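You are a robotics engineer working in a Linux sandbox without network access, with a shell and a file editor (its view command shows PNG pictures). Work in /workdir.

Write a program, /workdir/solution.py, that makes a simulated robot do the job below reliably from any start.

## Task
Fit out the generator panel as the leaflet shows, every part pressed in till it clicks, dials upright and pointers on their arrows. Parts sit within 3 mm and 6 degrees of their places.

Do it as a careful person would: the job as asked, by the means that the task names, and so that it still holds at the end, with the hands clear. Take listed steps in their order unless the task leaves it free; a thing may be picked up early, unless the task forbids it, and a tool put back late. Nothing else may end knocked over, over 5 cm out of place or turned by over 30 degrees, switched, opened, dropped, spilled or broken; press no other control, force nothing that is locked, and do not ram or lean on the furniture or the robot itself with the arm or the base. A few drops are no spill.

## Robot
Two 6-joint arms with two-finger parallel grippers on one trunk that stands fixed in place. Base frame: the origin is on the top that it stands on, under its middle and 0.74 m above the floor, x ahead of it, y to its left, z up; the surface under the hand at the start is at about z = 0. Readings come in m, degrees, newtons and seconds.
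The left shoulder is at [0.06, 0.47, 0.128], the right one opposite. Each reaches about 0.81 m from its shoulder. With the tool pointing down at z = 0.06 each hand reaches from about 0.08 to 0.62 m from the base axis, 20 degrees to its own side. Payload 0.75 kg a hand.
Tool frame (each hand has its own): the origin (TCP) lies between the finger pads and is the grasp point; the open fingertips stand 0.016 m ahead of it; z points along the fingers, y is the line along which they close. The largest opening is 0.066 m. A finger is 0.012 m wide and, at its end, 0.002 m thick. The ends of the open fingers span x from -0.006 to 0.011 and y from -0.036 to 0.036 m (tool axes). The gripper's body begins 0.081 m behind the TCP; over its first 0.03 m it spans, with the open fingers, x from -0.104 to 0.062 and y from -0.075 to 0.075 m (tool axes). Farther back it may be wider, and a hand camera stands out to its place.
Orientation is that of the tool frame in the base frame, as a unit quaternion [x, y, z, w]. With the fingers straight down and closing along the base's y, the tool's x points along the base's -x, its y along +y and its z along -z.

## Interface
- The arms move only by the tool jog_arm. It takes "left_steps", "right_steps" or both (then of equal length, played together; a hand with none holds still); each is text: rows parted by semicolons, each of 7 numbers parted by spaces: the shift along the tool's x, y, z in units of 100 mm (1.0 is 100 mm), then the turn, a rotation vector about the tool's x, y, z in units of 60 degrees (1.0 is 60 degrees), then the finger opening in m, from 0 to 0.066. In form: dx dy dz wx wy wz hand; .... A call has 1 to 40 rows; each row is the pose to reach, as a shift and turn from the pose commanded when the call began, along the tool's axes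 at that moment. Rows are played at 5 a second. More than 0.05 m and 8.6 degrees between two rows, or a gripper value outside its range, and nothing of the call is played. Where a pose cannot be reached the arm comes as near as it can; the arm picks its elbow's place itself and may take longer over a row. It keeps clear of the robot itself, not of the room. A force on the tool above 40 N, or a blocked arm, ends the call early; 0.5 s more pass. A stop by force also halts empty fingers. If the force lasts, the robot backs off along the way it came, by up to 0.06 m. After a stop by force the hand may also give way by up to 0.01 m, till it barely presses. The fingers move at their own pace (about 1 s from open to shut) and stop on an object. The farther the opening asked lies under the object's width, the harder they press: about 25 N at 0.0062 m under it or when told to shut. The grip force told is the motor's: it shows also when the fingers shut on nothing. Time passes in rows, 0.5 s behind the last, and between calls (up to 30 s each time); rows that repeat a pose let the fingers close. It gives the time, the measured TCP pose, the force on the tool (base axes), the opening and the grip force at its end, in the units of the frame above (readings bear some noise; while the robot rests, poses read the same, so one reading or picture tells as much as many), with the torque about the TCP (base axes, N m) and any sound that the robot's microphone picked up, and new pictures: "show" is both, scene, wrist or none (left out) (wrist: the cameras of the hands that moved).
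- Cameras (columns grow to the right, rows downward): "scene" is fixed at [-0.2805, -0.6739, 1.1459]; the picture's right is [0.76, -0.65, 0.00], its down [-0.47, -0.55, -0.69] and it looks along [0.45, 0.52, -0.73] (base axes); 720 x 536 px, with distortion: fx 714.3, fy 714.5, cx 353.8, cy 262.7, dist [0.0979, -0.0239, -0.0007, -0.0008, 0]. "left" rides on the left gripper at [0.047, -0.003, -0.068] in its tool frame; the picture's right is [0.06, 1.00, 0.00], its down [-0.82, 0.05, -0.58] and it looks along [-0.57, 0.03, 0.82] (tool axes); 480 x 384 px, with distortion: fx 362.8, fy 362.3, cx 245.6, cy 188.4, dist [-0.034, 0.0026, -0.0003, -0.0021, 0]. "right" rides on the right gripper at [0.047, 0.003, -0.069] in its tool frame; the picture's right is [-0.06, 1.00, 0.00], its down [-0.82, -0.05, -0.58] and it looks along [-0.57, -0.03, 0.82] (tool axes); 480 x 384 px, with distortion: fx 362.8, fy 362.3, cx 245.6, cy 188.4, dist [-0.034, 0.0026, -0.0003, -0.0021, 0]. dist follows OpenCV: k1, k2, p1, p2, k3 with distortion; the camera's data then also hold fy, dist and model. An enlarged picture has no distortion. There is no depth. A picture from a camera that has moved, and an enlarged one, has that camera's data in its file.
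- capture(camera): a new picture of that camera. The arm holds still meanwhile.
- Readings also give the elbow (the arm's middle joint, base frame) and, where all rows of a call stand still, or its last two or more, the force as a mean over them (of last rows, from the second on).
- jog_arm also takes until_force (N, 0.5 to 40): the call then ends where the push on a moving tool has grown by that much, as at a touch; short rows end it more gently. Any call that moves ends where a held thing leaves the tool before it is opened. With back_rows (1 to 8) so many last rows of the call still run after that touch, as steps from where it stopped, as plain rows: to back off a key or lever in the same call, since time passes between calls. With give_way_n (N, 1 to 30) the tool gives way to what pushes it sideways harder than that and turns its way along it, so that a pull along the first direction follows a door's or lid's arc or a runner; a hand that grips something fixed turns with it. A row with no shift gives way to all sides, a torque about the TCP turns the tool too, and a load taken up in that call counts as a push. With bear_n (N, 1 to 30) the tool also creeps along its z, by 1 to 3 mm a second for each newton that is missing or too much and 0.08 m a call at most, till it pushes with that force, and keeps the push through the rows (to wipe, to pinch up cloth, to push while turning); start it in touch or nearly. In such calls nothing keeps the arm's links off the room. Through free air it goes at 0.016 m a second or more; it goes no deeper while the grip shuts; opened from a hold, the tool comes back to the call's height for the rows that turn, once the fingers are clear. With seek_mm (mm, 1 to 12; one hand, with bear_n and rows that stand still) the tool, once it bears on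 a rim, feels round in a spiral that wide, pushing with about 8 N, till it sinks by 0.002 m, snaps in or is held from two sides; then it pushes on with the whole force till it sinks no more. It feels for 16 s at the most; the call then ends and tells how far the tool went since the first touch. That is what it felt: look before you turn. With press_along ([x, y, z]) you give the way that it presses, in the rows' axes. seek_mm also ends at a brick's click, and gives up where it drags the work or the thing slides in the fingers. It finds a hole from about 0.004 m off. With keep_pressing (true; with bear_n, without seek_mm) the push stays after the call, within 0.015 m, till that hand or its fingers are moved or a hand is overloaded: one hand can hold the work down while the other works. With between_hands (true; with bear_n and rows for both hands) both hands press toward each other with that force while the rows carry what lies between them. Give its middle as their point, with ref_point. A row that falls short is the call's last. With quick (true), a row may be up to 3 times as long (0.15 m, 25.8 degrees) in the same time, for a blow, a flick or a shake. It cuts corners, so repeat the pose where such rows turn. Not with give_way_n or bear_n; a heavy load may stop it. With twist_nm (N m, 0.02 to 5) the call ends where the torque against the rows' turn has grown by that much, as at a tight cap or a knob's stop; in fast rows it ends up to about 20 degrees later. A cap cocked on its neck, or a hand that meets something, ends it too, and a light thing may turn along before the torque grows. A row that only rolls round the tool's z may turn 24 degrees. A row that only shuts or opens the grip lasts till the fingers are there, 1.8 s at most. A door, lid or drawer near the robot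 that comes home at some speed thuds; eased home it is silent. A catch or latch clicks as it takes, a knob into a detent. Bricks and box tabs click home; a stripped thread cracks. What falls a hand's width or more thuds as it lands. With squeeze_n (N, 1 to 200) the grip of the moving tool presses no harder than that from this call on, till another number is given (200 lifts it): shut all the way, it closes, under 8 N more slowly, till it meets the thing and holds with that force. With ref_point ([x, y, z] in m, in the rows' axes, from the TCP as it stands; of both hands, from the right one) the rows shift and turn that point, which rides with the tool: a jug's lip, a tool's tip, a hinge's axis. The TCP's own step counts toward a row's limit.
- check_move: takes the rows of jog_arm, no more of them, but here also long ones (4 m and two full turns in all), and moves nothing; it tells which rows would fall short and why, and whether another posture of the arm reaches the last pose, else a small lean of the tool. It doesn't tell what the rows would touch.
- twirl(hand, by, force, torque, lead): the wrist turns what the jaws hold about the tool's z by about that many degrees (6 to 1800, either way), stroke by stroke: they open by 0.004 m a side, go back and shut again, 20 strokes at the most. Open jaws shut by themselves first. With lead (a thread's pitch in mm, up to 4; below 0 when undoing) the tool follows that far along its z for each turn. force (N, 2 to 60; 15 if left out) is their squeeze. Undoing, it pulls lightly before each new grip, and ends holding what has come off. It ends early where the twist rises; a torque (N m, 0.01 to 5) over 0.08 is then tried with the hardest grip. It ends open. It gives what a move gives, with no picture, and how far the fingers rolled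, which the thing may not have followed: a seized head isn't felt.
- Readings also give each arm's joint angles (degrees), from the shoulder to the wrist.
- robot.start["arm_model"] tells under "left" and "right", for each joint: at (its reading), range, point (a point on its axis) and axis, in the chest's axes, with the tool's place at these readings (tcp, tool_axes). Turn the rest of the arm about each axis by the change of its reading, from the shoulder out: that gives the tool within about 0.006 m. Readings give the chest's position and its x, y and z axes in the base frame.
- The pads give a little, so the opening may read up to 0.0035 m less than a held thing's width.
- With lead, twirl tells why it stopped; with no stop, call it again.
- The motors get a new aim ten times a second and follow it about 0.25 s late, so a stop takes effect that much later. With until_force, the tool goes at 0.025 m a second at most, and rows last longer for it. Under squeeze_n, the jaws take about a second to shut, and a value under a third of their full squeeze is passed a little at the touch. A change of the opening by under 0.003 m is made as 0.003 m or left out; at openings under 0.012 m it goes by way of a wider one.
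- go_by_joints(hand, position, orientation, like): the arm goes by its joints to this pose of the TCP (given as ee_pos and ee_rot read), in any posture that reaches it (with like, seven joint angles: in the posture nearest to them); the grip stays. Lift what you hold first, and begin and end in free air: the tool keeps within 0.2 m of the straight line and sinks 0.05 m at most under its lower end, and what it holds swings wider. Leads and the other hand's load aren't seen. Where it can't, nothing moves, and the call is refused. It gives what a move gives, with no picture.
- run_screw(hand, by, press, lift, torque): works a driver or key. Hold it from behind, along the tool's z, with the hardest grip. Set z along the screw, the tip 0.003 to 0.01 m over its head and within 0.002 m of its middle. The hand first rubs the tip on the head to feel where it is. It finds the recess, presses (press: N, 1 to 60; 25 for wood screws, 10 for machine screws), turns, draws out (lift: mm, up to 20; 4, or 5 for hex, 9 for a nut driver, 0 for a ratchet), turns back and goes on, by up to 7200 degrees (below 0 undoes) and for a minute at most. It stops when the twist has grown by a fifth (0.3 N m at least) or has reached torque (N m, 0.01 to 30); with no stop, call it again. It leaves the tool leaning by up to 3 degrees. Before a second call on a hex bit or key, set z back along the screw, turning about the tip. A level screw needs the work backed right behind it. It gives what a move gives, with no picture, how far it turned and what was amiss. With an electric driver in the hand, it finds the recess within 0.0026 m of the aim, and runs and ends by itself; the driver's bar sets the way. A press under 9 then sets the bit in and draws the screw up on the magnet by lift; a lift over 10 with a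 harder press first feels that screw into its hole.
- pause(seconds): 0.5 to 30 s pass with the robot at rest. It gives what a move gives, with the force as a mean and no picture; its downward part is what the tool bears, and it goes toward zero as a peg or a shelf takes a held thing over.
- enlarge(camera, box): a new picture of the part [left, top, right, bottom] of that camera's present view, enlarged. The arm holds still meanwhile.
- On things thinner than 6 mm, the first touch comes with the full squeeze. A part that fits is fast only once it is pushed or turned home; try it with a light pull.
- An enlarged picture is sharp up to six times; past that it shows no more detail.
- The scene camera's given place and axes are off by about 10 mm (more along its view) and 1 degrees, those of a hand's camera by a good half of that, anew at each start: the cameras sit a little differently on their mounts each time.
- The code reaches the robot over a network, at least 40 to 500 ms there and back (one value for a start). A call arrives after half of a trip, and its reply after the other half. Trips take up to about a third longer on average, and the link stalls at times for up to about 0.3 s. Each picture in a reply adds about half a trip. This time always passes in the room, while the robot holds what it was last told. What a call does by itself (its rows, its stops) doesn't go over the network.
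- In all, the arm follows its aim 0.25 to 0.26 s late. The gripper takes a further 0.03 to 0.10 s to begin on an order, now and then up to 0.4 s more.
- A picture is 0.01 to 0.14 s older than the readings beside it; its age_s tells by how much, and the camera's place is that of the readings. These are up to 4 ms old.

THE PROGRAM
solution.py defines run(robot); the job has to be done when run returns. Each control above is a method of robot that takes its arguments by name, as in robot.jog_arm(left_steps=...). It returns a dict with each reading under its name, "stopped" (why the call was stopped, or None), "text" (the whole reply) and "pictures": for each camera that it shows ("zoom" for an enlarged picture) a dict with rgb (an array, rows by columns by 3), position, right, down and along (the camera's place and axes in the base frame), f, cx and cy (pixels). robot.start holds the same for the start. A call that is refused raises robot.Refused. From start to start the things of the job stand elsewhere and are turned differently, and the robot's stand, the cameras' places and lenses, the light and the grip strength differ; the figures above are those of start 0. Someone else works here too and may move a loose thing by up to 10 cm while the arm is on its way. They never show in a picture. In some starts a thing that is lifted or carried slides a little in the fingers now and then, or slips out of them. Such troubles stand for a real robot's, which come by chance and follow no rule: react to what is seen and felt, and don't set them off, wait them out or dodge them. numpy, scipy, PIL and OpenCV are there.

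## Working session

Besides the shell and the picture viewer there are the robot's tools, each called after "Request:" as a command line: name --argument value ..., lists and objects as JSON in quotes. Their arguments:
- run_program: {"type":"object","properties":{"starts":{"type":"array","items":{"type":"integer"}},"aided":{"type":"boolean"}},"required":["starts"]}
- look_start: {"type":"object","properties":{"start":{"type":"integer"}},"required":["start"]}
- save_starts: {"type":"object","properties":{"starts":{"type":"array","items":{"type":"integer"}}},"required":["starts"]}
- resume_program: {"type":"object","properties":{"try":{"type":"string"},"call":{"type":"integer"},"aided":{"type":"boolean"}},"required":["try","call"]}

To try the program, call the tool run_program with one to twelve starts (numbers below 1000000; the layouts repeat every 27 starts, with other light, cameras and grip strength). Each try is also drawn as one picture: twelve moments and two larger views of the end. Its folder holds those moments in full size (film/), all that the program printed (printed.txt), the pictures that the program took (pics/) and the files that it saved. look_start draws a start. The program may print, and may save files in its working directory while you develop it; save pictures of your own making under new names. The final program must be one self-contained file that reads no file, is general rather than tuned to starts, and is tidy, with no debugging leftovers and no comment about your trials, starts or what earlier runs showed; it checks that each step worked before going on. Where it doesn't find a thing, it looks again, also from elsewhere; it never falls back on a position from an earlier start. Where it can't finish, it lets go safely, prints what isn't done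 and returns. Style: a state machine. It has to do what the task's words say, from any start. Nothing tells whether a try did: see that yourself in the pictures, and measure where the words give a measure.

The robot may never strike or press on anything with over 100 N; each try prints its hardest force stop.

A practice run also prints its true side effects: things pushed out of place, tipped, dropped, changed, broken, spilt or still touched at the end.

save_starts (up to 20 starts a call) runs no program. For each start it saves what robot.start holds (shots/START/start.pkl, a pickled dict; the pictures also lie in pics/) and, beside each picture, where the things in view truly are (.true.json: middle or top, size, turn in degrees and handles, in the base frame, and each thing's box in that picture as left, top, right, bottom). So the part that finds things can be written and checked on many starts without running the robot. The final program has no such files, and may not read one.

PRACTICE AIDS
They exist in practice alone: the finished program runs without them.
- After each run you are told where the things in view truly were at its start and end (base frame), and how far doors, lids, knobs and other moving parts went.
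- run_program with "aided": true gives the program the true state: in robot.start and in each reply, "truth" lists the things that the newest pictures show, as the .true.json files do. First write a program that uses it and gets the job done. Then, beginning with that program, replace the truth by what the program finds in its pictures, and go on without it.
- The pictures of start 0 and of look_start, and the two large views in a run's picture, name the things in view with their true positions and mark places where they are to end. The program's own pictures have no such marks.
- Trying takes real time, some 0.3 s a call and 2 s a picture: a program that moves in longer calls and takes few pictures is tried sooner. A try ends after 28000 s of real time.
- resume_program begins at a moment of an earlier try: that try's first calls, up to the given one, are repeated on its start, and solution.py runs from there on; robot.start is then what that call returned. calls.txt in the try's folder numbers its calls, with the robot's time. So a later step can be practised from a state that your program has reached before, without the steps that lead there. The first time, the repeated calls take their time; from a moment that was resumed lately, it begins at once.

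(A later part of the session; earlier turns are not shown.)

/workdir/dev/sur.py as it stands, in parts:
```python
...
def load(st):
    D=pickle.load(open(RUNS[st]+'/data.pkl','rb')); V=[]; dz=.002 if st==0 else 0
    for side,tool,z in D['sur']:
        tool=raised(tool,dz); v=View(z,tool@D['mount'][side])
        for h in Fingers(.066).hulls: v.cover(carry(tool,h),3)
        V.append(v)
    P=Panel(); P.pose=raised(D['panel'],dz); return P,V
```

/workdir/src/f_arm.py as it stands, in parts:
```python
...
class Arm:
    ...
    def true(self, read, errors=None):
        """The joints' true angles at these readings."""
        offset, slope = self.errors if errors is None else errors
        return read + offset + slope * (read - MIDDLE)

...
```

```bash
cd /workdir && cat src/c_view.py src/e_room.py
```

```text
from b_shapes import *  # build: drop


# ------------------------------------------------------------------ pictures

def camera_pose(picture):
    axes = np.c_[picture['right'], picture['down'], picture['along']]
    return frame(picture['position'], Rotation.from_matrix(axes).as_matrix())


def sample(image, pixels, border=cv2.BORDER_REPLICATE):
    """The image's values at pixels, an array of any shape with column and row last."""
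    flat = np.clip(pixels.reshape(-1, 2), -1e4, 1e4).astype(np.float32)
    padded = np.zeros((len(flat) // 512 + 1, 512, 2), np.float32)
    padded.reshape(-1, 2)[:len(flat)] = flat
    values = cv2.remap(image, padded, None, cv2.INTER_LINEAR, borderMode=border)
    return values.reshape(-1, *image.shape[2:])[:len(flat)].reshape(
        pixels.shape[:-1] + image.shape[2:])


class View:
    """A picture without distortion, and the pose of the camera that took it."""

    def __init__(self, picture, pose):
        self.pose, self.focal = pose, picture['f']
        self.centre = np.array([picture['cx'], picture['cy']])
        self.rgb = cv2.GaussianBlur(picture['rgb'].astype(np.float32), (0, 0), .7)
        self.clear = np.ones(self.rgb.shape[:2], np.float32)
        across, down = (cv2.Sobel(self.rgb, -1, *order, scale=1 / 8) for order in ((1, 0), (0, 1)))
        xx, yy, xy = (across * across).mean(2), (down * down).mean(2), (across * down).mean(2)
        self.grain = cv2.GaussianBlur(np.dstack([xx - yy, 2 * xy]) / (xx + yy + 5)[..., None],
                                      (0, 0), .7)

    @property
    def eye(self):
        return self.pose[:3, 3]

    def project(self, points):
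        local = (points - self.eye) @ self.pose[:3, :3]
        return local[..., :2] / np.maximum(local[..., 2:], MM) * self.focal + self.centre

    def rays(self, pixels):
        flat = (pixels - self.centre) / self.focal
        return np.concatenate([flat, np.ones_like(flat[..., :1])], -1) @ self.pose[:3, :3].T

    def meet(self, pixels, height):
        """Where the lines of sight through these pixels come down to the height."""
        rays = self.rays(pixels)
        return self.eye + rays * (height - self.eye[2]) / np.minimum(rays[..., 2:], -1e-3)

    def sees(self, pixels):
        return sample(self.clear, pixels, cv2.BORDER_CONSTANT) > .99

    def hull(self, points):
        """A mask of what the convex body round these points covers."""
        mask = np.zeros(self.clear.shape, np.uint8)
        pixels = np.clip(self.project(points), -3e3, 3e3).round().astype(np.int32)
        return cv2.fillConvexPoly(mask, cv2.convexHull(pixels), 1)

    def cover(self, points, margin=4):
        """Leave out what the convex body round these points hides."""
        self.clear[cv2.dilate(self.hull(points), np.ones((2 * margin + 1,) * 2)) > 0] = 0

    def trace(self, body, pose):
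        """The body's visible edges: their points, their pixels and the pixels' normals."""
        points, tangents = body.edges(carry(inverse(pose), self.eye)[0])
        points = carry(pose, points)
        pixels = self.project(points)
        along = unit(self.project(points + .1 * MM * tangents @ pose[:3, :3].T) - pixels)
        seen = self.sees(pixels)
        return points[seen], pixels[seen], along[seen, ::-1] * (1, -1)

    def best_shift(self, body, pose, reach):
        """The shift in pixels at which the body's edges fit best, and how well (0 to 1)."""
        _, pixels, normals = self.trace(body, pose)
        if len(pixels) < 12:
            return 0., np.zeros(2)
        steps = np.arange(-reach, reach + 1, 1 + reach // 12)
        shifts = np.stack(np.meshgrid(steps, steps), -1).reshape(-1, 2)
        wanted = np.c_[normals[:, 0] ** 2 - normals[:, 1] ** 2, 2 * normals.prod(1)]
        found = sample(self.grain, pixels + shifts[:, None], cv2.BORDER_CONSTANT)
        scores = np.einsum('spk,pk->s', found, wanted) / (len(pixels) + 5)
        return scores.max(), shifts[scores.argmax()]

    def edge_offsets(self, pixels, normals, reach):
        """How far along its normal the picture's edge lies from each pixel, where there is one."""
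        steps = np.arange(-reach - 1, reach + 1.1, .5)
        lines = pixels[:, None] + steps[:, None] * normals[:, None]
        aside = normals[:, None, ::-1] * (1, -1)
        colours = sum(sample(self.rgb, lines + k * aside) for k in (-1.5, 0, 1.5)) / 3
        slope = length(colours[:, 2:] - colours[:, :-2]) / np.sqrt(3)
        left, middle, right = slope[:, :-2], slope[:, 1:-1], slope[:, 2:]
        peaks = (middle >= left) & (middle > right) & (middle > 1.5)
        appeal = peaks * np.sqrt(middle) * np.exp(-(steps[2:-2] / reach) ** 2)
        best = np.arange(len(pixels)), appeal.argmax(1)
        bend = np.minimum(left[best] - 2 * middle[best] + right[best], -1e-6)
        return steps[2:-2][best[1]] + (left[best] - right[best]) / (4 * bend), peaks[best]

    def fit(self, body, start, doubt, reaches=(4, 3, 2, 2), axes=np.eye(3), prior=None):
        """Move the body so that its edges lie on the picture's.

        `doubt` tells how far the prior pose may be off: three shifts and three turns along
        the axes. Gives the pose, its information matrix and the share of edges found.
        """
        spread = np.kron(np.eye(2), axes) / doubt
        belief, prior, pose = spread @ spread.T, start if prior is None else prior, start
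        information, share = belief, 0.
        for reach in reaches:
            points, pixels, normals = self.trace(body, pose)
            if len(points) < 12:
                return pose, belief, 0.
            offsets, found = self.edge_offsets(pixels, normals, reach)
            pull = np.stack([((self.project(points + step) - pixels) * normals).sum(1)
                             for step in np.eye(3) * 1e-5], 1) / 1e-5
            jacobian = np.c_[pull, np.cross(points - pose[:3, 3], pull)]
            change = np.zeros(6)
            for scale in np.geomspace(reach, reach / 4, 5):
                weights = 2 * found / (1 + ((offsets - jacobian @ change) / scale) ** 2) ** 2
                information = (jacobian.T * weights) @ jacobian + belief
                change = np.linalg.solve(information, jacobian.T @ (weights * offsets)
                                         + belief @ change_to(prior, pose))
            pose = nudged(pose, change)
            share = np.mean(found & (np.abs(offsets - jacobian @ change) < 1))
        return pose, information, share


def doubt(shift_mm, turn_degrees):
    return np.r_[np.broadcast_to(shift_mm, 3) * MM, np.broadcast_to(turn_degrees, 3) * DEG]


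def find_fingers(view, opening):
    """The tool's pose from the outline of its fingers, in a view that stands in the tool frame."""
    fingers, tries = Fingers(opening), []
    for depth in np.arange(-20, 21, 2.5) * MM:
        pose = frame(depth * view.pose[:3, 2])
        score, shift = view.best_shift(fingers, pose, 46)
        tip = carry(pose, Fingers.RIM[2] * (1, 0, 1))[0]
        distance = (tip - view.eye) @ view.pose[:3, 2]
        tries.append((score, nudged(pose, np.r_[view.pose[:3, :2] @ shift * distance / view.focal,
                                                0, 0, 0])))
    fits = [view.fit(fingers, pose, doubt(15, 1.5), (14, 10, 6, 4, 3, 2, 2))
            for _, pose in sorted(tries, key=lambda entry: -entry[0])[:5]]
    return max(fits, key=lambda fit: fit[2])


def match_panel(view, panel, guess, span, turns):
    """The pose near the guess at which the picture looks most like the panel."""
    cell = 3 * MM

    def places(half):
        x, y = (np.arange(-count, count + 1) * cell for count in (half / cell).astype(int))
        return np.stack(np.broadcast_arrays(x, y[:, None], 0.), -1)

    sketch = cv2.GaussianBlur(panel.sketch(places(PANEL_HALF + 15 * MM)), (0, 0), .8)
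    grid, best = places(PANEL_HALF + 15 * MM + span), (-1, guess)
    for angle in turns:
        pose = guess @ frame(axes=turn(2, angle))
        pixels = view.project(grid @ pose[:3, :3].T + pose[:3, 3])
        flat, seen = sample(view.rgb, pixels), view.sees(pixels)
        if not seen.any():
            continue
        flat[~seen] = flat[seen].mean(0)
        scores = cv2.matchTemplate(flat, sketch, cv2.TM_CCOEFF)
        _, score, _, corner = cv2.minMaxLoc(scores * np.sqrt(np.maximum(
            cv2.matchTemplate(flat, sketch, cv2.TM_CCOEFF_NORMED), 0)))
        if score > best[0]:
            shift = (np.array(corner) - (np.array(scores.shape[::-1]) - 1) / 2) * cell
            best = score, pose @ frame((*shift, 0))
    return best[1]
from c_view import *  # build: drop


# ---------------------------------------------------------------------- room

CELL = 2.5 * MM
CORNER = np.array([-.16, -.72])
PLACES = np.stack(np.broadcast_arrays(CORNER[0] + CELL * np.arange(400)[:, None],
                                      CORNER[1] + CELL * np.arange(600), 0.), -1).astype(np.float32)
LEVELS = np.r_[0:96:4, 96:420:12] * MM
FARTHEST = 70 * MM
BOARD_SLOPE, BOARD_TOP = 2.1, .29

# Balls that make up the hand: x, y, z in the tool frame and radius, in mm.
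# A finger's y counts from its pad; the body's radii include a margin.
FINGER_BALLS = np.array([
    (-4, 1.5, 14, 2), (2, 1.5, 14, 2), (8, 1.5, 14, 2), (-5, 3, 4, 3), (11, 3, 4, 3),
    (-8, 6, -8, 5), (13, 6, -8, 5), (-11, 10, -20, 7), (16, 10, -20, 7), (-13, 14, -34, 10),
    (20, 14, -34, 10), (-12, 18, -48, 13), (21, 18, -48, 13), (2, 18, -62, 18)]) * MM
BODY_BALLS = np.array(
    [(6, y, -88, 30) for y in (-60, -30, 0, 30, 60)]
    + [(x, y, z, 22) for x, z in ((-95, -114), (-68, -124)) for y in (-12, 12)]
    + [(52, 0, -76, 19), (-15, 0, -122, 42), (0, 0, -165, 48), (0, 0, -200, 48)]) * MM
FOREARM_RADIUS = 45 * MM


def mounts():
    """The heights of the robot's own feet and post."""
    heights = np.where(length(PLACES[..., :2]) < 52 * MM, .05, 0)
    heights[length(PLACES[..., :2]) < 36 * MM] = LEVELS[-1]
    for shoulder in SHOULDER.values():
        away = PLACES[..., :2] - shoulder[:2]
        heights[length(away) < .11] = .03
        heights[(away[..., 0] < 0) & (np.abs(away[..., 1]) < .055)] = .08
        heights[length(away) < .075] = .16
    return heights


def board_heights(foot, angle, left, right):
    """The heights of a leaflet that leans back from a line through (foot, 0)."""
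    behind = (PLACES[..., 0] - foot) * np.cos(angle) + PLACES[..., 1] * np.sin(angle)
    along = PLACES[..., 1] * np.cos(angle) - (PLACES[..., 0] - foot) * np.sin(angle)
    return np.clip(behind * BOARD_SLOPE, 0, BOARD_TOP) * ((along < left) & (along > right))


def cells(points):
    """The map's row and column at each point."""
    index = ((points[..., :2] - CORNER) / CELL + .5).astype(int)
    return tuple(np.clip(index[..., k], 0, PLACES.shape[k] - 1) for k in (0, 1))


def stamp(heights, points):
    """Raise the map under the convex body round these points to its top."""
    mask = np.zeros(heights.shape, np.uint8)
    cv2.fillConvexPoly(mask, cv2.convexHull(np.stack(cells(points)[::-1], -1).astype(np.int32)), 1)
    np.maximum(heights, mask * points[:, 2].max(), out=heights)


class Room:
    """Tells how far places and arms are from what stands on the table."""

    def __init__(self, heights):
        flat = [cv2.distanceTransform((heights <= level).astype(np.uint8), cv2.DIST_L2, 5)
                for level in LEVELS]
        flat = [np.clip((layer - .5) * np.float32(CELL), 0, FARTHEST) ** 2 for layer in flat]
        self.gaps = np.empty((len(LEVELS),) + heights.shape, np.uint8)
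        for k, level in enumerate(LEVELS):
            nearest = flat[k].copy()
            for under in range(k):
                rise = np.float32(level - LEVELS[under + 1])
                if rise < FARTHEST:
                    np.minimum(nearest, flat[under] + rise ** 2, out=nearest)
            self.gaps[k] = np.sqrt(nearest) / MM + .5

    def gap(self, points):
        level = np.maximum(np.searchsorted(LEVELS, points[..., 2]) - 1, 0)
        return self.gaps[(level, *cells(points))] * MM

    def clearance(self, side, joints, opening, load=np.zeros((0, 4))):
        """How near the arm, with a load of balls in its hand, comes to anything."""
        tool, elbow, wrist = links(side, joints)
        finger = FINGER_BALLS + (0, opening / 2, 0, 0)
        balls = np.vstack([BODY_BALLS, finger, finger * (1, -1, 1, 1), load])
        centres = carry(tool, balls[:, :3])
        nearest = (self.gap(centres) - balls[:, 3]).min(-1)
        table = (centres[..., :len(BODY_BALLS), 2] - BODY_BALLS[:, 3]).min(-1)
        forearm = wrist[..., None, :] + np.c_[[.2, .4, .6]] * (elbow - wrist)[..., None, :]
        return np.min([nearest, table, self.gap(forearm).min(-1) - FOREARM_RADIUS], 0)


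def densely(path, step=1.5 * DEG):
    """The path through joint space, filled in."""
    pieces = [np.linspace(a, b, 2 + int(np.abs(b - a).max() / step))[1:]
              for a, b in zip(path, path[1:])]
    return np.vstack([path[0]] + pieces)


def aloft(side, joints, height, reach):
    """The nearest posture with the tool at least that high and at most that far out."""
    tool = links(side, joints)[0]
    tool[2, 3] = max(tool[2, 3], height)
    out = unit((tool[:3, 3] - SHOULDER[side]) * (1, 1, 0))
    far = (tool[:3, 3] - SHOULDER[side]) @ out
    ins = max(0, far - reach) + np.arange(0, .15, .01)
    options, margins = joints_for(side, frame(-ins[:, None] * out) @ tool)
    usable = (margins > 0) & (np.abs(options - joints).max(1) < 80 * DEG)
    return options[usable.argmax()] if usable.any() else joints


def route(room, side, start, goal, opening, load):
    """A short way through joint space that keeps clear of everything."""
    ways = [[start, goal]] + [
        [start, aloft(side, start, height, reach), aloft(side, goal, height, reach), goal]
        for reach in (.6, .42, .3) for height in (.12, .16, .21, .27)]
    best = -np.inf, None
    for way in ways:
        path = densely(way)
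        gaps = room.clearance(side, path, opening, load)
        tips = links(side, path)[0][:, :3, 3]
        wanted = np.minimum.reduce([np.full(len(path), 20 * MM)] + [
            gaps[end] - 3 * MM + .12 * length(tips - tips[end]) for end in (0, -1)])
        shortfall = min((gaps - wanted).min(), tips[:, 2].min() - tips[[0, -1], 2].min() + .01)
        if shortfall >= 0:
            return way
        if shortfall > best[0] and gaps.min() >= min(gaps[0], gaps[-1], 8 * MM) - 2 * MM:
            best = shortfall, way
    if best[1] is None:
        raise Trouble(f'no free way for the {side} arm')
    return best[1]
```

```bash
cd /workdir && cat src/f_arm.py
```

```text
from e_room import *  # build: drop


# ---------------------------------------------------------------------- arms

WIDE_OPEN = 66 * MM
FAST, SLOW = .22, .05

# The joints' lag behind their aims: a fixed part and a part for each metre of reach.
SAG = np.array([[0, .22, -.25, 0, -.07, 0], [0, -3.1, 0, 0, 0, 0]]) * DEG
FRICTION = np.array([[.12, .35, .3, .15, .18, .12], [0, 1.4, 0, 0, 0, 0]]) * DEG

# The joints' errors: an offset at the middle posture and a slope from there.
ERROR_DOUBT = np.array([[1.2, .6, .4, 2.5, 1.5, 1.5], [.3, .3, .3, .5, .5, .3]]) * DEG
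MIDDLE = np.array([0, 10, 90, 0, 80, 0]) * DEG


def slack(side, read, way):
    """How far the aims must lead the joints, for their sag and their friction along the way."""
    reach = length((links(side, read)[2] - SHOULDER[side])[..., :2])[..., None]
    return SAG[0] + SAG[1] * reach + way * (FRICTION[0] + FRICTION[1] * reach)


class Arm:
    """One arm with its camera.

    Poses and joints are true ones, but for three in the motors' terms: `read` is what they
    tell, `wanted` what they should tell, and `aim` what they were told.
    """

    def __init__(self, robot, side):
        self.robot, self.side, self.grip = robot, side, WIDE_OPEN
        self.errors = np.zeros_like(ERROR_DOUBT)
        self.note(robot.start)
        self.told_mount = (inverse(links(side, self.read)[0])
                           @ camera_pose(robot.start['pictures'][side]))
        self.mount = self.told_mount
        self.relax()

    def note(self, reply):
        tool = frame(reply[self.side + '_ee_pos'],
                     Rotation.from_quat(reply[self.side + '_ee_rot']).as_matrix())
        self.read, self.opening = joints_for(self.side, tool)[0], reply[self.side + '_opening']
        self.reply = reply

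    def relax(self):
        """Aim at where the arm is, which also ends any push."""
        self.wanted, self.way, self.trim = self.read, np.zeros(6), np.zeros(6)
        self.aim = self.read + slack(self.side, self.read, self.way)
        pose = links(self.side, self.aim)[0]
        self.note(self.robot.go_by_joints(
            hand=self.side, position=pose[:3, 3].tolist(), like=self.reply[self.side + '_joint angles'],
            orientation=Rotation.from_matrix(pose[:3, :3]).as_quat().tolist()))

    def true(self, read, errors=None):
        """The joints' true angles at these readings."""
        offset, slope = self.errors if errors is None else errors
        return read + offset + slope * (read - MIDDLE)

    def reading(self, joints):
        return (joints - self.errors[0] + self.errors[1] * MIDDLE) / (1 + self.errors[1])

    @property
    def joints(self):
        return self.true(self.read)

    @property
    def tool(self):
        return links(self.side, self.joints)[0]

    def play(self, aims, **options):
        """Send the arm through these aims, one to a row."""
        while len(aims):
            poses = inverse(links(self.side, self.aim)[0]) @ links(self.side, aims[:40])[0]
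            turns = Rotation.from_matrix(poses[:, :3, :3]).as_rotvec()
            count = min(len(poses), 1 + np.argmax(np.r_[length(turns) > 110 * DEG, True]))
            table = np.c_[poses[:, :3, 3] / .1, turns / (60 * DEG), np.full(len(poses), self.grip)]
            rows = ';'.join(' '.join(f'{x:.6f}' for x in row) for row in table[:count])
            self.note(self.robot.jog_arm(**{self.side + '_steps': rows}, **options))
            self.aim, aims = aims[count - 1], aims[count:]
            halt = self.reply['stopped'] or 'out of reach' in self.reply['text'] and 'out of reach'
            if halt and 'bear_n' not in options:
                self.relax()
                raise Trouble(f'the {self.side} arm was halted: {halt}')

    def follow(self, path, speed=FAST, correction=None):
        """Go through these joint angles; with a correction, make up that share of the last miss."""
        path = densely([self.wanted, *self.reading(np.array(path))], .2 * DEG)
        ways = np.array(list(itertools.accumulate(
            np.diff(path, axis=0), lambda way, step: np.clip(way + step / (.15 * DEG), -1, 1),
            initial=self.way)))
        trim = 0 * self.trim if correction is None else self.trim + correction * (self.wanted - self.read)
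        aims = path + slack(self.side, path, ways) + np.linspace(self.trim, trim, len(path))
        aims[0], self.wanted, self.way, self.trim = self.aim, path[-1], ways[-1], trim
        tools, aimed = links(self.side, path)[0], links(self.side, aims)[0]
        steps, jumps = change_to(tools[1:], tools[:-1]), change_to(aimed[1:], aimed[:-1])
        effort = np.maximum.reduce([length(steps[:, :3]) * 5 / speed, length(jumps[:, :3]) * 5 / FAST,
                                    length(jumps[:, 3:]) / (7 * DEG),
                                    np.abs(np.diff(aims, axis=0)).max(1) / (8 * DEG)])
        clock = np.r_[0, np.cumsum(effort + 1e-9)]
        shares = np.r_[.4, .8, np.ones(max(0, int(clock[-1] - 1.4))), .8, .4] if clock[-1] > 1 else np.r_[.7, .3]
        ticks = np.cumsum(shares) / shares.sum() * clock[-1]
        self.play(np.stack([np.interp(ticks, clock, column) for column in aims.T], 1))

    def glide(self, goal, speed=SLOW, correction=0.):
        """Take the tool straight to the pose."""
        start = links(self.side, self.true(self.wanted))[0]
        change = change_to(goal, start)
        poses = [nudged(start, share * change) for share in np.linspace(0, 1, 9)[1:]]
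        self.follow(joints_for(self.side, np.array(poses))[0], speed, correction)

    def home_in(self, goal, back, gaps):
        """Come up to the pose in steps, from so far along `back`, each making up the last miss."""
        for count, gap in enumerate(gaps):
            self.glide(frame(gap * MM * back) @ goal, correction=.8 if count else 0)

    def set_grip(self, opening):
        self.grip = float(np.clip(opening, 0, WIDE_OPEN))
        self.play(self.aim[None])

    def press(self, force, rows=10, **options):
        """Push straight down, then ease off. Tells whether something was heard to snap in."""
        down = -links(self.side, self.aim + self.joints - self.read)[0][2, :3]
        self.play(np.tile(self.aim, (rows, 1)), bear_n=force, press_along=down.tolist(), **options)
        heard = self.reply['text'].partition('heard:')[2].partition('\n')[0]
        self.relax()
        return 'snap' in heard or 'click' in heard

    def picture(self, box=(0, 0, 480, 384)):
        """An undistorted picture, and the joints' readings that go with it."""
        picture = self.robot.enlarge(camera=self.side, box=list(box))['pictures']['zoom']
        self.read = joints_for(self.side, camera_pose(picture) @ inverse(self.told_mount))[0]
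        return picture

    def look(self, box=(0, 0, 480, 384)):
        view = View(self.picture(box), self.tool @ self.mount)
        for hull in Fingers(self.opening).hulls:
            view.cover(carry(self.tool, hull), 3)
        return view

    def viewpoints(self, room, targets, distance, leans):
        """Free postures from which the camera faces one of the targets, with the camera's poses."""
        axes = tool_axes(np.arange(0, 360, 30)[:, None] * DEG, np.array(leans) * DEG).reshape(-1, 3, 3)
        ahead = self.mount[:3, 3] + distance * unit(self.mount[:3, 2] - .1 * self.mount[:3, 1])
        tools = frame(np.asarray(targets)[:, None] - axes @ ahead, axes).reshape(-1, 4, 4)
        joints, margins = joints_for(self.side, tools)
        joints, tools = joints[margins > 2 * DEG], tools[margins > 2 * DEG]
        free = room.clearance(self.side, joints, WIDE_OPEN) > 18 * MM
        return joints[free], tools[free] @ self.mount

    def effort(self, joints):
        """Roughly the seconds that it takes to get to these postures."""
        return np.abs(joints - self.joints).max(-1) / (35 * DEG) + 1


def calibrate(arms, sightings, panel_pose):
    """Find the joints' errors and the panel's pose that explain all sightings of the panel."""
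    def unpack(x):
        pose = nudged(panel_pose, np.r_[x[:2], 0, 0, 0, x[2]])
        return pose, dict(zip(arms, x[3:].reshape(len(arms), *ERROR_DOUBT.shape) * ERROR_DOUBT))

    def misfit(x):
        pose, errors = unpack(x)
        terms = [x[:3] / (.03, .03, .1), x[3:]]
        for side, read, seen, weight in sightings:
            arm = arms[side]
            camera = links(side, arm.true(read, errors[side]))[0] @ arm.mount
            term = weight @ change_to(camera @ seen, pose)
            terms.append(term / (1 + term @ term / 25) ** .25)
        return np.concatenate(terms)

    first = np.r_[0, 0, 0, np.ravel([arm.errors / ERROR_DOUBT for arm in arms.values()])]
    pose, errors = unpack(least_squares(misfit, first, x_scale='jac').x)
    for side, arm in arms.items():
        arm.errors = errors[side]
    return pose
```

```bash
cd /workdir && cat dev/x_sur.py dev/x_lib.py dev/x_ins.py dev/harness.py dev/build.py dev/sur.py
```

```text
import pickle
def run(robot):
    arms={s:Arm(robot,s) for s in ('right','left')}; panel=Panel(); D=dict(cal=[],sur=[])
    base=np.maximum(mounts(),board_heights(.48,0,1,-1)); room=Room(np.maximum(base,.09)); NO=np.zeros((0,4))
    def go(arm,q): arm.follow(route(room,arm.side,arm.joints,q,WIDE_OPEN,NO)[1:])
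    def park(arm): go(arm,joints_for(arm.side,frame(SHOULDER[arm.side]+(.2,0,.11),tool_axes(0.)))[0])
    park(arms['right']); arm=arms['left']
    J,C=arm.viewpoints(room,[(.3,.14,PANEL_TOP)],.40,(15,25,35)); go(arm,J[(arm.effort(J)*.05+C[:,2,2]).argmin()])
    z=arm.picture(); T,I,sh=find_fingers(View(z,arm.told_mount),arm.opening); arm.mount=inverse(T)@arm.told_mount; log('fingers',change_to(T,np.eye(4))/doubt(1,1),sh)
    v=arm.look(); g=match_panel(v,panel,frame((.3,.14,PANEL_TOP)),.2,np.arange(0,360,5)*DEG)
    T,I,sh=v.fit(panel,g,doubt((20,20,15),(3,3,5)),(10,7,5,4,3,2,2)); log('overview',sh,T[:3,3])
    panel.pose=frame((*v.meet(v.project(T[:3,3]),PANEL_TOP)[:2],PANEL_TOP),turn(2,bearing(T[:3,0]))); sightings=[]
    for side in ('left','right'):
        arm=arms[side]; used=[]
        targets=carry(panel.pose,np.array([(x,y,0) for x in (-.07,0,.07) for y in (-.03,.03)]))
        for k in range(6):
            J,C=map(np.concatenate,zip(*[arm.viewpoints(room,targets,d,(-15,0,15,30)) for d in ((.27,.32) if k==0 else (.2,.24,.29))]))
            steep=-C[:,2,2]
            if k==0: gain=steep*10-arm.effort(J)*.2
            else: gain=np.min([length((J-u)*(2,1.5,1,1.5,1,.5)) for u in used],0)*3+steep*3-arm.effort(J)*.5
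            q=J[gain.argmax()]; used.append(q); go(arm,q)
            if k==0 and side=='right':
                z=arm.picture(); T,I,sh=find_fingers(View(z,arm.told_mount),arm.opening); arm.mount=inverse(T)@arm.told_mount; log(side,'fingers',change_to(T,np.eye(4))/doubt(1,1),sh)
            v=arm.look(); g=match_panel(v,panel,panel.pose,.07,np.arange(-6,7,2)*DEG)
            T,I,sh=v.fit(panel,g,doubt(15,3),(14,10,7,5,4,3,2,2))
            log(side,k,len(J),np.degrees(q).round(),'share %.2f'%sh,change_to(T,panel.pose)/doubt(1,1))
            D['cal'].append((side,arm.read,arm.mount,inverse(v.pose)@T,I,sh))
            if sh>.6:
                W=np.linalg.cholesky(inverse(inverse(I)+np.diag(doubt(.3,.15)**2))).T
                sightings.append((side,arm.read,inverse(v.pose)@T,W)); panel.pose=calibrate(arms,sightings,panel.pose)
        log(side,arm.errors/DEG)
        if side=='left': park(arm)
    D['panel']=panel.pose; D['errors']={s:a.errors for s,a in arms.items()}; D['mount']={s:a.mount for s,a in arms.items()}
    log('panel',panel.pose[:3,3]*1000,bearing(panel.pose[:3,0])/DEG)
    spots=PLACES[56:330:8,160:540:8].reshape(-1,3).astype(float)
    h=mounts(); stamp(h,carry(panel.pose,panel.corners)); spots=spots[h[cells(spots)]==0]; spots=spots[~((spots[:,0]>.56)&(abs(spots[:,1]-.17)<.17))]
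    todo=np.ones(len(spots),bool)
    for side in ('right','left'):
        arm=arms[side]; targets=PLACES[70:340:28,170:540:28].reshape(-1,3).astype(float)
        J,C=arm.viewpoints(room,targets,.31,(-15,0,18,35)); v=arm.look()
        clear=cv2.erode(v.clear,np.ones((41,41)),borderValue=0)
        L=np.einsum('cji,csj->csi',C[:,:3,:3],spots-C[:,None,:3,3]); px=L[...,:2]/np.maximum(L[...,2:],MM)*v.focal+v.centre
        down=-unit(spots-C[:,None,:3,3])[...,2]
        cov=(sample(clear,px,cv2.BORDER_CONSTANT)>.99)&(down>np.cos(40*DEG))
        mine=(spots[:,1]<.03) if side=='right' else np.ones(len(spots),bool)
        for k in range(12):
            gain=(cov[:,todo&mine]).sum(1); i=(gain/(arm.effort(J)+4)).argmax()
            if gain[i]<5: break
            go(arm,J[i]); z=arm.picture(); D['sur'].append((side,arm.tool,z)); todo&=~cov[i]; log('survey',side,gain[i],todo.sum(),np.degrees(J[i]).round())
        park(arm)
    pickle.dump(D,open('data.pkl','wb'))
import pickle
NO=np.zeros((0,4))
S=dict(
 meter=Solid((0,22,0),(28,22,0),(28,24,0),(39,24,0),(39,20.5,0),(39,0,0),square=True),
 gauge=Solid((0,22.5,0),(28,22.5,0),(28,26,0),(37,26,0),(39,22.5,0),(39,0,0)),
 buzzer=Solid((0,11,0),(20,11,0),(20,15,0),(33,15,0),(33,0,0)),
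 mush=Solid((0,11,0),(20,11,0),(20,14.5,0),(33,14.5,0),(33,20,0),(43,20,0),(48,0,0)),
 knob=Solid((0,14.5,0),(2,14.5,0),(2,12.25,0),(18,11.25,0),(18,0,0)),
 lens=Solid((0,14,0),(22,14,0),(26,12.5,0),(29,0,0)),
 bulb=Solid((0,6.5,0),(12,6.5,0),(22.5,6.5,0),(24,5,0),(24,0,0)),
 button=Solid((0,11,0),(20,11,0),(20,15,0),(24.5,15,0),(24.5,13.5,0),(33,13.5,0),(33,0,0)))
PINCH=np.array([3.7,0,11])*MM
BAND=np.array([.7,2.6,1.4,1.2,1.1,.7])*DEG
U=doubt(1,1)

def setup(robot):
    D=pickle.load(open('/workdir/runs/014_start0/data.pkl','rb')); st=pickle.load(open('/workdir/runs/014_start0/rec.pkl','rb'))
    r=robot.pause(seconds=.5); r['pictures']=st['pictures']; robot.start=r; arms={}
    for s in ('left','right'):
        a=Arm(robot,s); a.errors=D['errors'][s]; a.mount=D['mount'][s]
        a.told_mount=inverse(frame(st[s+'_ee_pos'],Rotation.from_quat(st[s+'_ee_rot']).as_matrix()))@camera_pose(st['pictures'][s]); arms[s]=a
    panel=Panel(); panel.pose=D['panel']
    h=np.maximum(mounts(),board_heights(.48,0,1,-1)); stamp(h,carry(panel.pose,panel.corners)+(0,0,.03))
    robot.arms=arms; return arms['left'],panel,Room(np.maximum(h,.04))
UP=np.array([0,0,1.])
def run(robot):
    arm,panel,room=setup(robot); Z=-.002; keep=[]; base=panel.pose
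    def go(pose): arm.follow(route(room,arm.side,arm.joints,joints_for(arm.side,pose)[0],.04,NO)[1:])
    def err(t,G): log('  ',t,change_to(G,arm.tool)/U,arm.reply['left_ft_force'],arm.opening)
    def find(name,P,view_axes,d=(5,5,.7),t=(.3,.3,.01),reach=30):
        solid=S[name]; c=carry(P,np.array([0,0,solid.height/2]))[0]; go(frame(c-view_axes@(0,0,.075),view_axes)); v=arm.look()
        best=max(((*v.best_shift(solid,Q,reach),Q) for Q in ([P] if t[2]<1 else [frame(c)@frame(axes=turn(2,a*DEG))@frame(-c)@P for a in range(0,360,15)])),key=lambda e:e[0]); sc,sh,P=best
        P=frame(v.meet(v.project(c)+sh,c[2])-c)@P; P,I,share=v.fit(solid,P,doubt(d,t),(6,4,3,2,2)); log(name,sc,share,P[:3,3]/MM,P[:3,2],bearing(P[:3,0])/DEG); keep.append((name,v.rgb.astype('u1'),v.pose,arm.tool,P,arm.opening)); return P
    def inhand(name,v,H):
        T,I,share=v.fit(S[name],arm.tool@H,doubt((3,1,3),(1,4,1)),(10,7,5,4,3,2,2),axes=arm.tool[:3,:3]); N=inverse(arm.tool)@T
        log('inhand',share,change_to(N,H)/U); keep.append((name,v.rgb.astype('u1'),v.pose,arm.tool,T,arm.opening)); return N
    def pick(name,P,h,axes,width):
        G=frame(carry(P,np.array([0,0,h*MM]))[0]-axes@PINCH,axes); arm.grip=min(.066,(width+18)*MM); go(raised(G,.05)); arm.home_in(G,UP,(14,5,0)); err('grasp',G)
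        arm.set_grip((width-8)*MM); H=inverse(arm.tool)@P; err('shut',G); arm.glide(raised(G,.015)); err('lift',raised(G,.015)); arm.glide(raised(G,.06),.1); return inhand(name,arm.look(),H)
    def upright(H,place,heading):
        A=H[:3,:3]; lean=np.arctan2(A[0,2],-A[2,2]); R=tool_axes(heading,-lean); R=Rotation.align_vectors([UP],[R@A[:,2]])[0].as_matrix()@R; log('  lean',-lean/DEG)
        return frame(place-R@H[:3,3],R)
    def stand(name,H,xy,heading,width):
        G=upright(H,np.r_[xy,Z],heading); go(raised(G,.06)); arm.home_in(G,UP,(14,5,0)); err('stand',G); arm.glide(raised(G,-.003)); err('deeper',G); inhand(name,arm.look(),H)
        arm.relax(); err('relax',G); arm.set_grip((width+24)*MM); err('open',G); arm.glide(frame(-.05*G[:3,2])@G); arm.look()
    def insert(name,H,sock,top,depth,heading,width,off=(0,0),keyed=False,seek=3):
        def at(gap):
            G=upright(H,carry(panel.pose,np.r_[np.add(sock,off),gap]*MM)[0],heading)
            if keyed:
                a=bearing(panel.pose[:3,0])-bearing((G@H)[:3,0]); a=(a+np.pi/4)%(np.pi/2)-np.pi/4; G=upright(H,carry(panel.pose,np.r_[np.add(sock,off),gap]*MM)[0],heading+a)
            return G
        panel.pose=base; go(at(top+45)); arm.home_in(at(top+10),UP,(12,0)); err('hover',at(top+10))
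        v=arm.look(); H=inhand(name,v,H); v.cover(carry(arm.tool@H,S[name].rims[0]),3)
        T,I,share=v.fit(panel,panel.pose,doubt(2,.5),(10,7,5,4,3,2,2)); log('panel',share,change_to(T,panel.pose)/U); panel.pose=T
        for g in (6,3,1): arm.glide(at(top+g),correction=.8); err('step',at(top+g))
        arm.look(); log('snap',arm.press(20,seek_mm=seek) if seek else arm.press(20,20)); err('pressed',at(-depth)); inhand(name,arm.look(),H)
        arm.set_grip((width+12)*MM); G=arm.tool; arm.glide(raised(G,.015)); err('lift',raised(G,.015)); arm.glide(raised(G,.06),.1); arm.look()
    lying=lambda xy,r,t=90:frame((*xy,r+Z),turn(1,t*DEG))
    P=find('meter',frame((.427,.425,Z),turn(2,-36*DEG)),tool_axes(-20*DEG,20*DEG),t=(.3,.3,.9)); H=pick('meter',P,35.5,tool_axes(bearing(P[:3,0])),48); insert('meter',H,(-117.5,61),0,28,-20*DEG,48,(1.5,1),True)
    P=find('knob',frame((.341,.378,Z)),tool_axes(-20*DEG,20*DEG)); H=pick('knob',P,11,tool_axes(-20*DEG),24); insert('knob',H,(112.5,-7),13.5,-3,-60*DEG,24,(2,0))
    P=find('bulb',lying((.317,.282),.0065),tool_axes(-20*DEG,20*DEG),t=(.3,.3,10)); a=bearing(P[:3,2]); log('az',a/DEG)
    v=arm.look(); ends=[sample(v.rgb,v.project(carry(P,np.array([[0,0,z*MM]]))))[0] for z in (5,18)]; log(ends)
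    if ends[0][0]-ends[0][2]>ends[1][0]-ends[1][2]: P=P@frame((0,0,.024),turn(0,np.pi)); a+=np.pi
    H=pick('bulb',raised(P,.002),14,tool_axes(a+np.pi,45*DEG),13); stand('bulb',H,(.36,.36),np.pi,13)
    P=find('bulb',frame((.36,.36,Z)),tool_axes(-20*DEG,0)); H=pick('bulb',P,20,tool_axes(-20*DEG),13); insert('bulb',H,(-127.5,-5),10,-2,-40*DEG,13,(0,2))
    pickle.dump(keep,open('keep.pkl','wb'))


# ---- development harness (never part of the final file)
import pickle as _pk, time as _tm, traceback as _tb, builtins as _bi
_run = run
_T0 = _tm.time(); _LOG = None; _REC = None
def log(*a):
    if _LOG: _bi.print('[%d %.0fs]' % (_REC.n, _REC.t), *a, file=_LOG, flush=True)
class _Recorder:
    def __init__(s, robot):
        s.robot, s.start, s.Refused, s.n, s.t = robot, robot.start, robot.Refused, 0, 0
        s.f = open('rec.pkl', 'wb'); _pk.dump(robot.start, s.f)
    def __getattr__(s, name):
        def call(**k):
            r = getattr(s.robot, name)(**k); s.n += 1; s.t = r.get('time_s', s.t)
            lean = {a: b for a, b in r.items() if a != 'pictures'}
            lean['pictures'] = {c: {a: b for a, b in p.items() if a != 'rgb'} for c, p in r.get('pictures', {}).items()}
            _pk.dump((name, k, lean), s.f); s.f.flush()
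            odd = [l for l in r['text'].split('\n') if l and not l.startswith(('time_s', 'left_', 'right_', 'chest', 'left joints', 'right joints'))]
            if name != 'enlarge' and (odd or r.get('stopped')): log('   <', name, r.get('stopped'), ' | '.join(odd)[:420])
            return r
        return call
def run(robot):
    global _LOG, _REC
    np.set_printoptions(suppress=True, precision=2, linewidth=200)
    _LOG = open('log.txt', 'w'); _REC = _Recorder(robot)
    try:
        _run(_REC)
    except Exception as e:
        log(_tb.format_exc()); _bi.print('CRASH', repr(e)[:200])
    log('real %.0f s, cpu %.0f s' % (_tm.time() - _T0, _tm.process_time()))
import sys,glob
fs=sorted(glob.glob('/workdir/src/*.py'))
extra=sys.argv[1:]
if extra and extra[0].startswith('-'): fs=[f for f in fs if f.split('/')[-1][0] in extra[0]]; extra=extra[1:]
s=''.join(''.join(l for l in open(f) if '# build: drop' not in l) for f in fs+extra)
open('/workdir/solution.py','w').write(s); compile(s,'solution.py','exec'); print(len(s.splitlines()),'lines')
import sys; sys.path[:0]=['src','dev']
from f_arm import *
from io_ import *; from mont import mont; from draw import *
np.set_printoptions(suppress=True,precision=2,linewidth=170)
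RUNS={0:'runs/014_start0',3:'runs/022_start3',10:'runs/022_start10',22:'runs/022_start22',24:'runs/022_start24'}
def load(st):
    D=pickle.load(open(RUNS[st]+'/data.pkl','rb')); V=[]; dz=.002 if st==0 else 0
    for side,tool,z in D['sur']:
        tool=raised(tool,dz); v=View(z,tool@D['mount'][side])
        for h in Fingers(.066).hulls: v.cover(carry(tool,h),3)
        V.append(v)
    P=Panel(); P.pose=raised(D['panel'],dz); return P,V
```

```bash
cd /workdir; cat dev/io_.py dev/draw.py dev/mont.py; ls runs | tail -30; ls shots | head -40; python3 -c "
import json
d=json.load(open('shots/3/pics/000_scene.true.json'))
print(type(d), d if isinstance(d,dict) and len(str(d))<500 else str(d)[:3500])"
```

```text
import json,cv2,numpy as np,pickle,glob
def pic(path):
    j=json.load(open(path[:-4]+'.json')); j=j.get('camera',j) if isinstance(j.get('camera'),dict) else j
    z={k:(np.array(v) if isinstance(v,list) else v) for k,v in j.items()}; z['rgb']=cv2.imread(path)[:,:,::-1].copy(); return z
def rec(run):
    f=open(run+'/rec.pkl','rb'); L=[]
    try:
        while 1: L.append(pickle.load(f))
    except EOFError: pass
    return L
import cv2,numpy as np
def img(view,k=1.5,gamma=.8):
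    im=np.clip((view.rgb[:,:,::-1]/255.)**gamma*255,0,255).astype('u1'); return cv2.resize(im,None,fx=k,fy=k,interpolation=cv2.INTER_CUBIC)
def dots(im,view,body,pose,k=1.5,col=(0,0,255)):
    for p in view.trace(body,pose)[1]: cv2.circle(im,tuple((((p+.5)*k-.5)*16).astype(int)),12,col,-1,cv2.LINE_AA,4)
    return im
import sys,cv2,numpy as np,os
def mont(ims,cols,w=480,h=384,labels=None):
    out=[]
    for k,im in enumerate(ims):
        s=min(w/im.shape[1],h/im.shape[0]); r=cv2.resize(im,None,fx=s,fy=s,interpolation=cv2.INTER_AREA if s<1 else cv2.INTER_CUBIC)
        c=np.zeros((h,w,3),np.uint8); c[:min(h,r.shape[0]),:min(w,r.shape[1])]=r[:h,:w]
        if labels: cv2.putText(c,str(labels[k]),(3,15),0,.5,(0,255,255),1)
        out.append(c)
    while len(out)%cols: out.append(np.zeros((h,w,3),np.uint8))
    return np.vstack([np.hstack(out[i:i+cols]) for i in range(0,len(out),cols)])
if __name__=='__main__':
    cols=int(sys.argv[1]); w=int(sys.argv[2]); fs=sys.argv[3:]
    cv2.imwrite('/workdir/v/m.jpg',mont([cv2.imread(f) for f in fs],cols,w,int(w*.8),[os.path.basename(f) for f in fs]),[cv2.IMWRITE_JPEG_QUALITY,90])
007_start12
007_start14
008_start16
008_start3
009_start16
010_start16
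011_start0
011_start1
011_start11
011_start15
011_start22
011_start24
011_start5
011_start9
012_start0
013_start0
014_start0
014_start15
015_start0
016_start0
017_start0
018_start0
019_start0
020_start0
021_start0
022_start10
022_start15
022_start22
022_start24
022_start3
0
1
10
11
12
13
14
15
16
17
18
19
2
20
21
22
23
24
25
26
3
4
5
6
7
8
9
<class 'dict'> {'time_s': 0.0, 'things': [{'name': 'generator panel', 'centre': [0.32, 0.11, 0.033], 'size': [0.32, 0.21, 0.066], 'yaw': -90.0, 'tilt': 0, 'foot_top_z': [0.0, 0.066], 'box': [296, 169, 521, 315]}, {'name': 'square speed meter', 'centre': [0.553, 0.396, 0.02], 'size': [0.048, 0.048, 0.039], 'yaw': -63.0, 'tilt': 0, 'foot_top_z': [0.0, 0.039], 'box': [200, 71, 244, 119]}, {'name': 'round oil gauge', 'centre': [0.6, -0.208, 0.02], 'size': [0.052, 0.052, 0.039], 'yaw': 121.0, 'tilt': 0, 'foot_top_z': [0.0, 0.039], 'box': [593, 47, 635, 89]}, {'name': 'alarm buzzer', 'centre': [0.262, 0.424, 0.017], 'size': [0.03, 0.03, 0.033], 'yaw': -90.0, 'tilt': 0, 'foot_top_z': [0.0, 0.033], 'box': [182, 268, 204, 289]}, {'name': 'red mushroom button', 'centre': [0.365, -0.105, 0.024], 'size': [0.04, 0.04, 0.048], 'yaw': 70.0, 'tilt': 0, 'foot_top_z': [0.0, 0.048]}, {'name': 'panel bulb', 'centre': [0.131, 0.265, 0.007], 'size': [0.013, 0.013, 0.024], 'yaw': 169.0, 'tilt': 90, 'foot_top_z': [0.0, 0.013], 'box': [294, 361, 305, 379]}, {'name': 'panel bulb', 'centre': [0.299, -0.203, 0.007], 'size': [0.013, 0.013, 0.024], 'yaw': -51.0, 'tilt': 90, 'foot_top_z': [0.0, 0.013], 'box': [608, 257, 626, 268]}, {'name': 'panel bulb', 'centre': [0.202, 0.352, 0.007], 'size': [0.013, 0.013, 0.024], 'yaw': 116.0, 'tilt': 90, 'foot_top_z': [0.0, 0.013], 'box': [233, 314, 251, 328]}, {'name': 'panel bulb', 'centre': [0.458, 0.055, 0.007], 'size': [0.013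, 0.013, 0.024], 'yaw': -91.0, 'tilt': 90, 'foot_top_z': [0.0, 0.013], 'box': [433, 154, 449, 163]}, {'name': 'white lamp lens', 'centre': [0.124, 0.048, 0.014], 'size': [0.028, 0.028, 0.029], 'yaw': -135.0, 'tilt': 0, 'foot_top_z': [0.0, 0.029], 'box': [439, 366, 460, 387]}, {'name': 'green lamp lens', 'centre': [0.552, 0.47, 0.014], 'size': [0.028, 0.028, 0.029], 'yaw': -111.0, 'tilt': 0, 'foot_top_z': [0.0, 0.029], 'box': [165, 87, 187, 110]}, {'name': 'orange lamp lens', 'centre': [0.464, -0.109, 0.014], 'size': [0.028, 0.028, 0.029], 'yaw': -79.0, 'tilt': 0, 'foot_top_z': [0.0, 0.029]}, {'name': 'red lamp lens', 'centre': [0.358, 0.462, 0.014], 'size': [0.028, 0.028, 0.029], 'yaw': -156.0, 'tilt': 0, 'foot_top_z': [0.0, 0.029], 'box': [163, 208, 185, 229]}, {'name': 'blue push button', 'centre': [0.144, -0.021, 0.013], 'size': [0.027, 0.027, 0.033], 'yaw': 100.0, 'tilt': 83, 'foot_top_z': [-0.003, 0.028], 'box': [484, 352, 510, 374]}, {'name': 'green push button', 'centre': [0.265, 0.339, 0.013], 'size': [0.027, 0.027, 0.033], 'yaw': 37.0, 'tilt': 83, 'foot_top_z': [-0.003, 0.028], 'box': [241, 266, 266, 293]}, {'name': 'red push button', 'centre': [0.029, -0.134, 0.013], 'size': [0.027, 0.027, 0.033], 'yaw': -12.0, 'tilt': 83, 'foot_top_z': [-0.003, 0.028], 'box': [570, 435, 593, 463]}]}
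```

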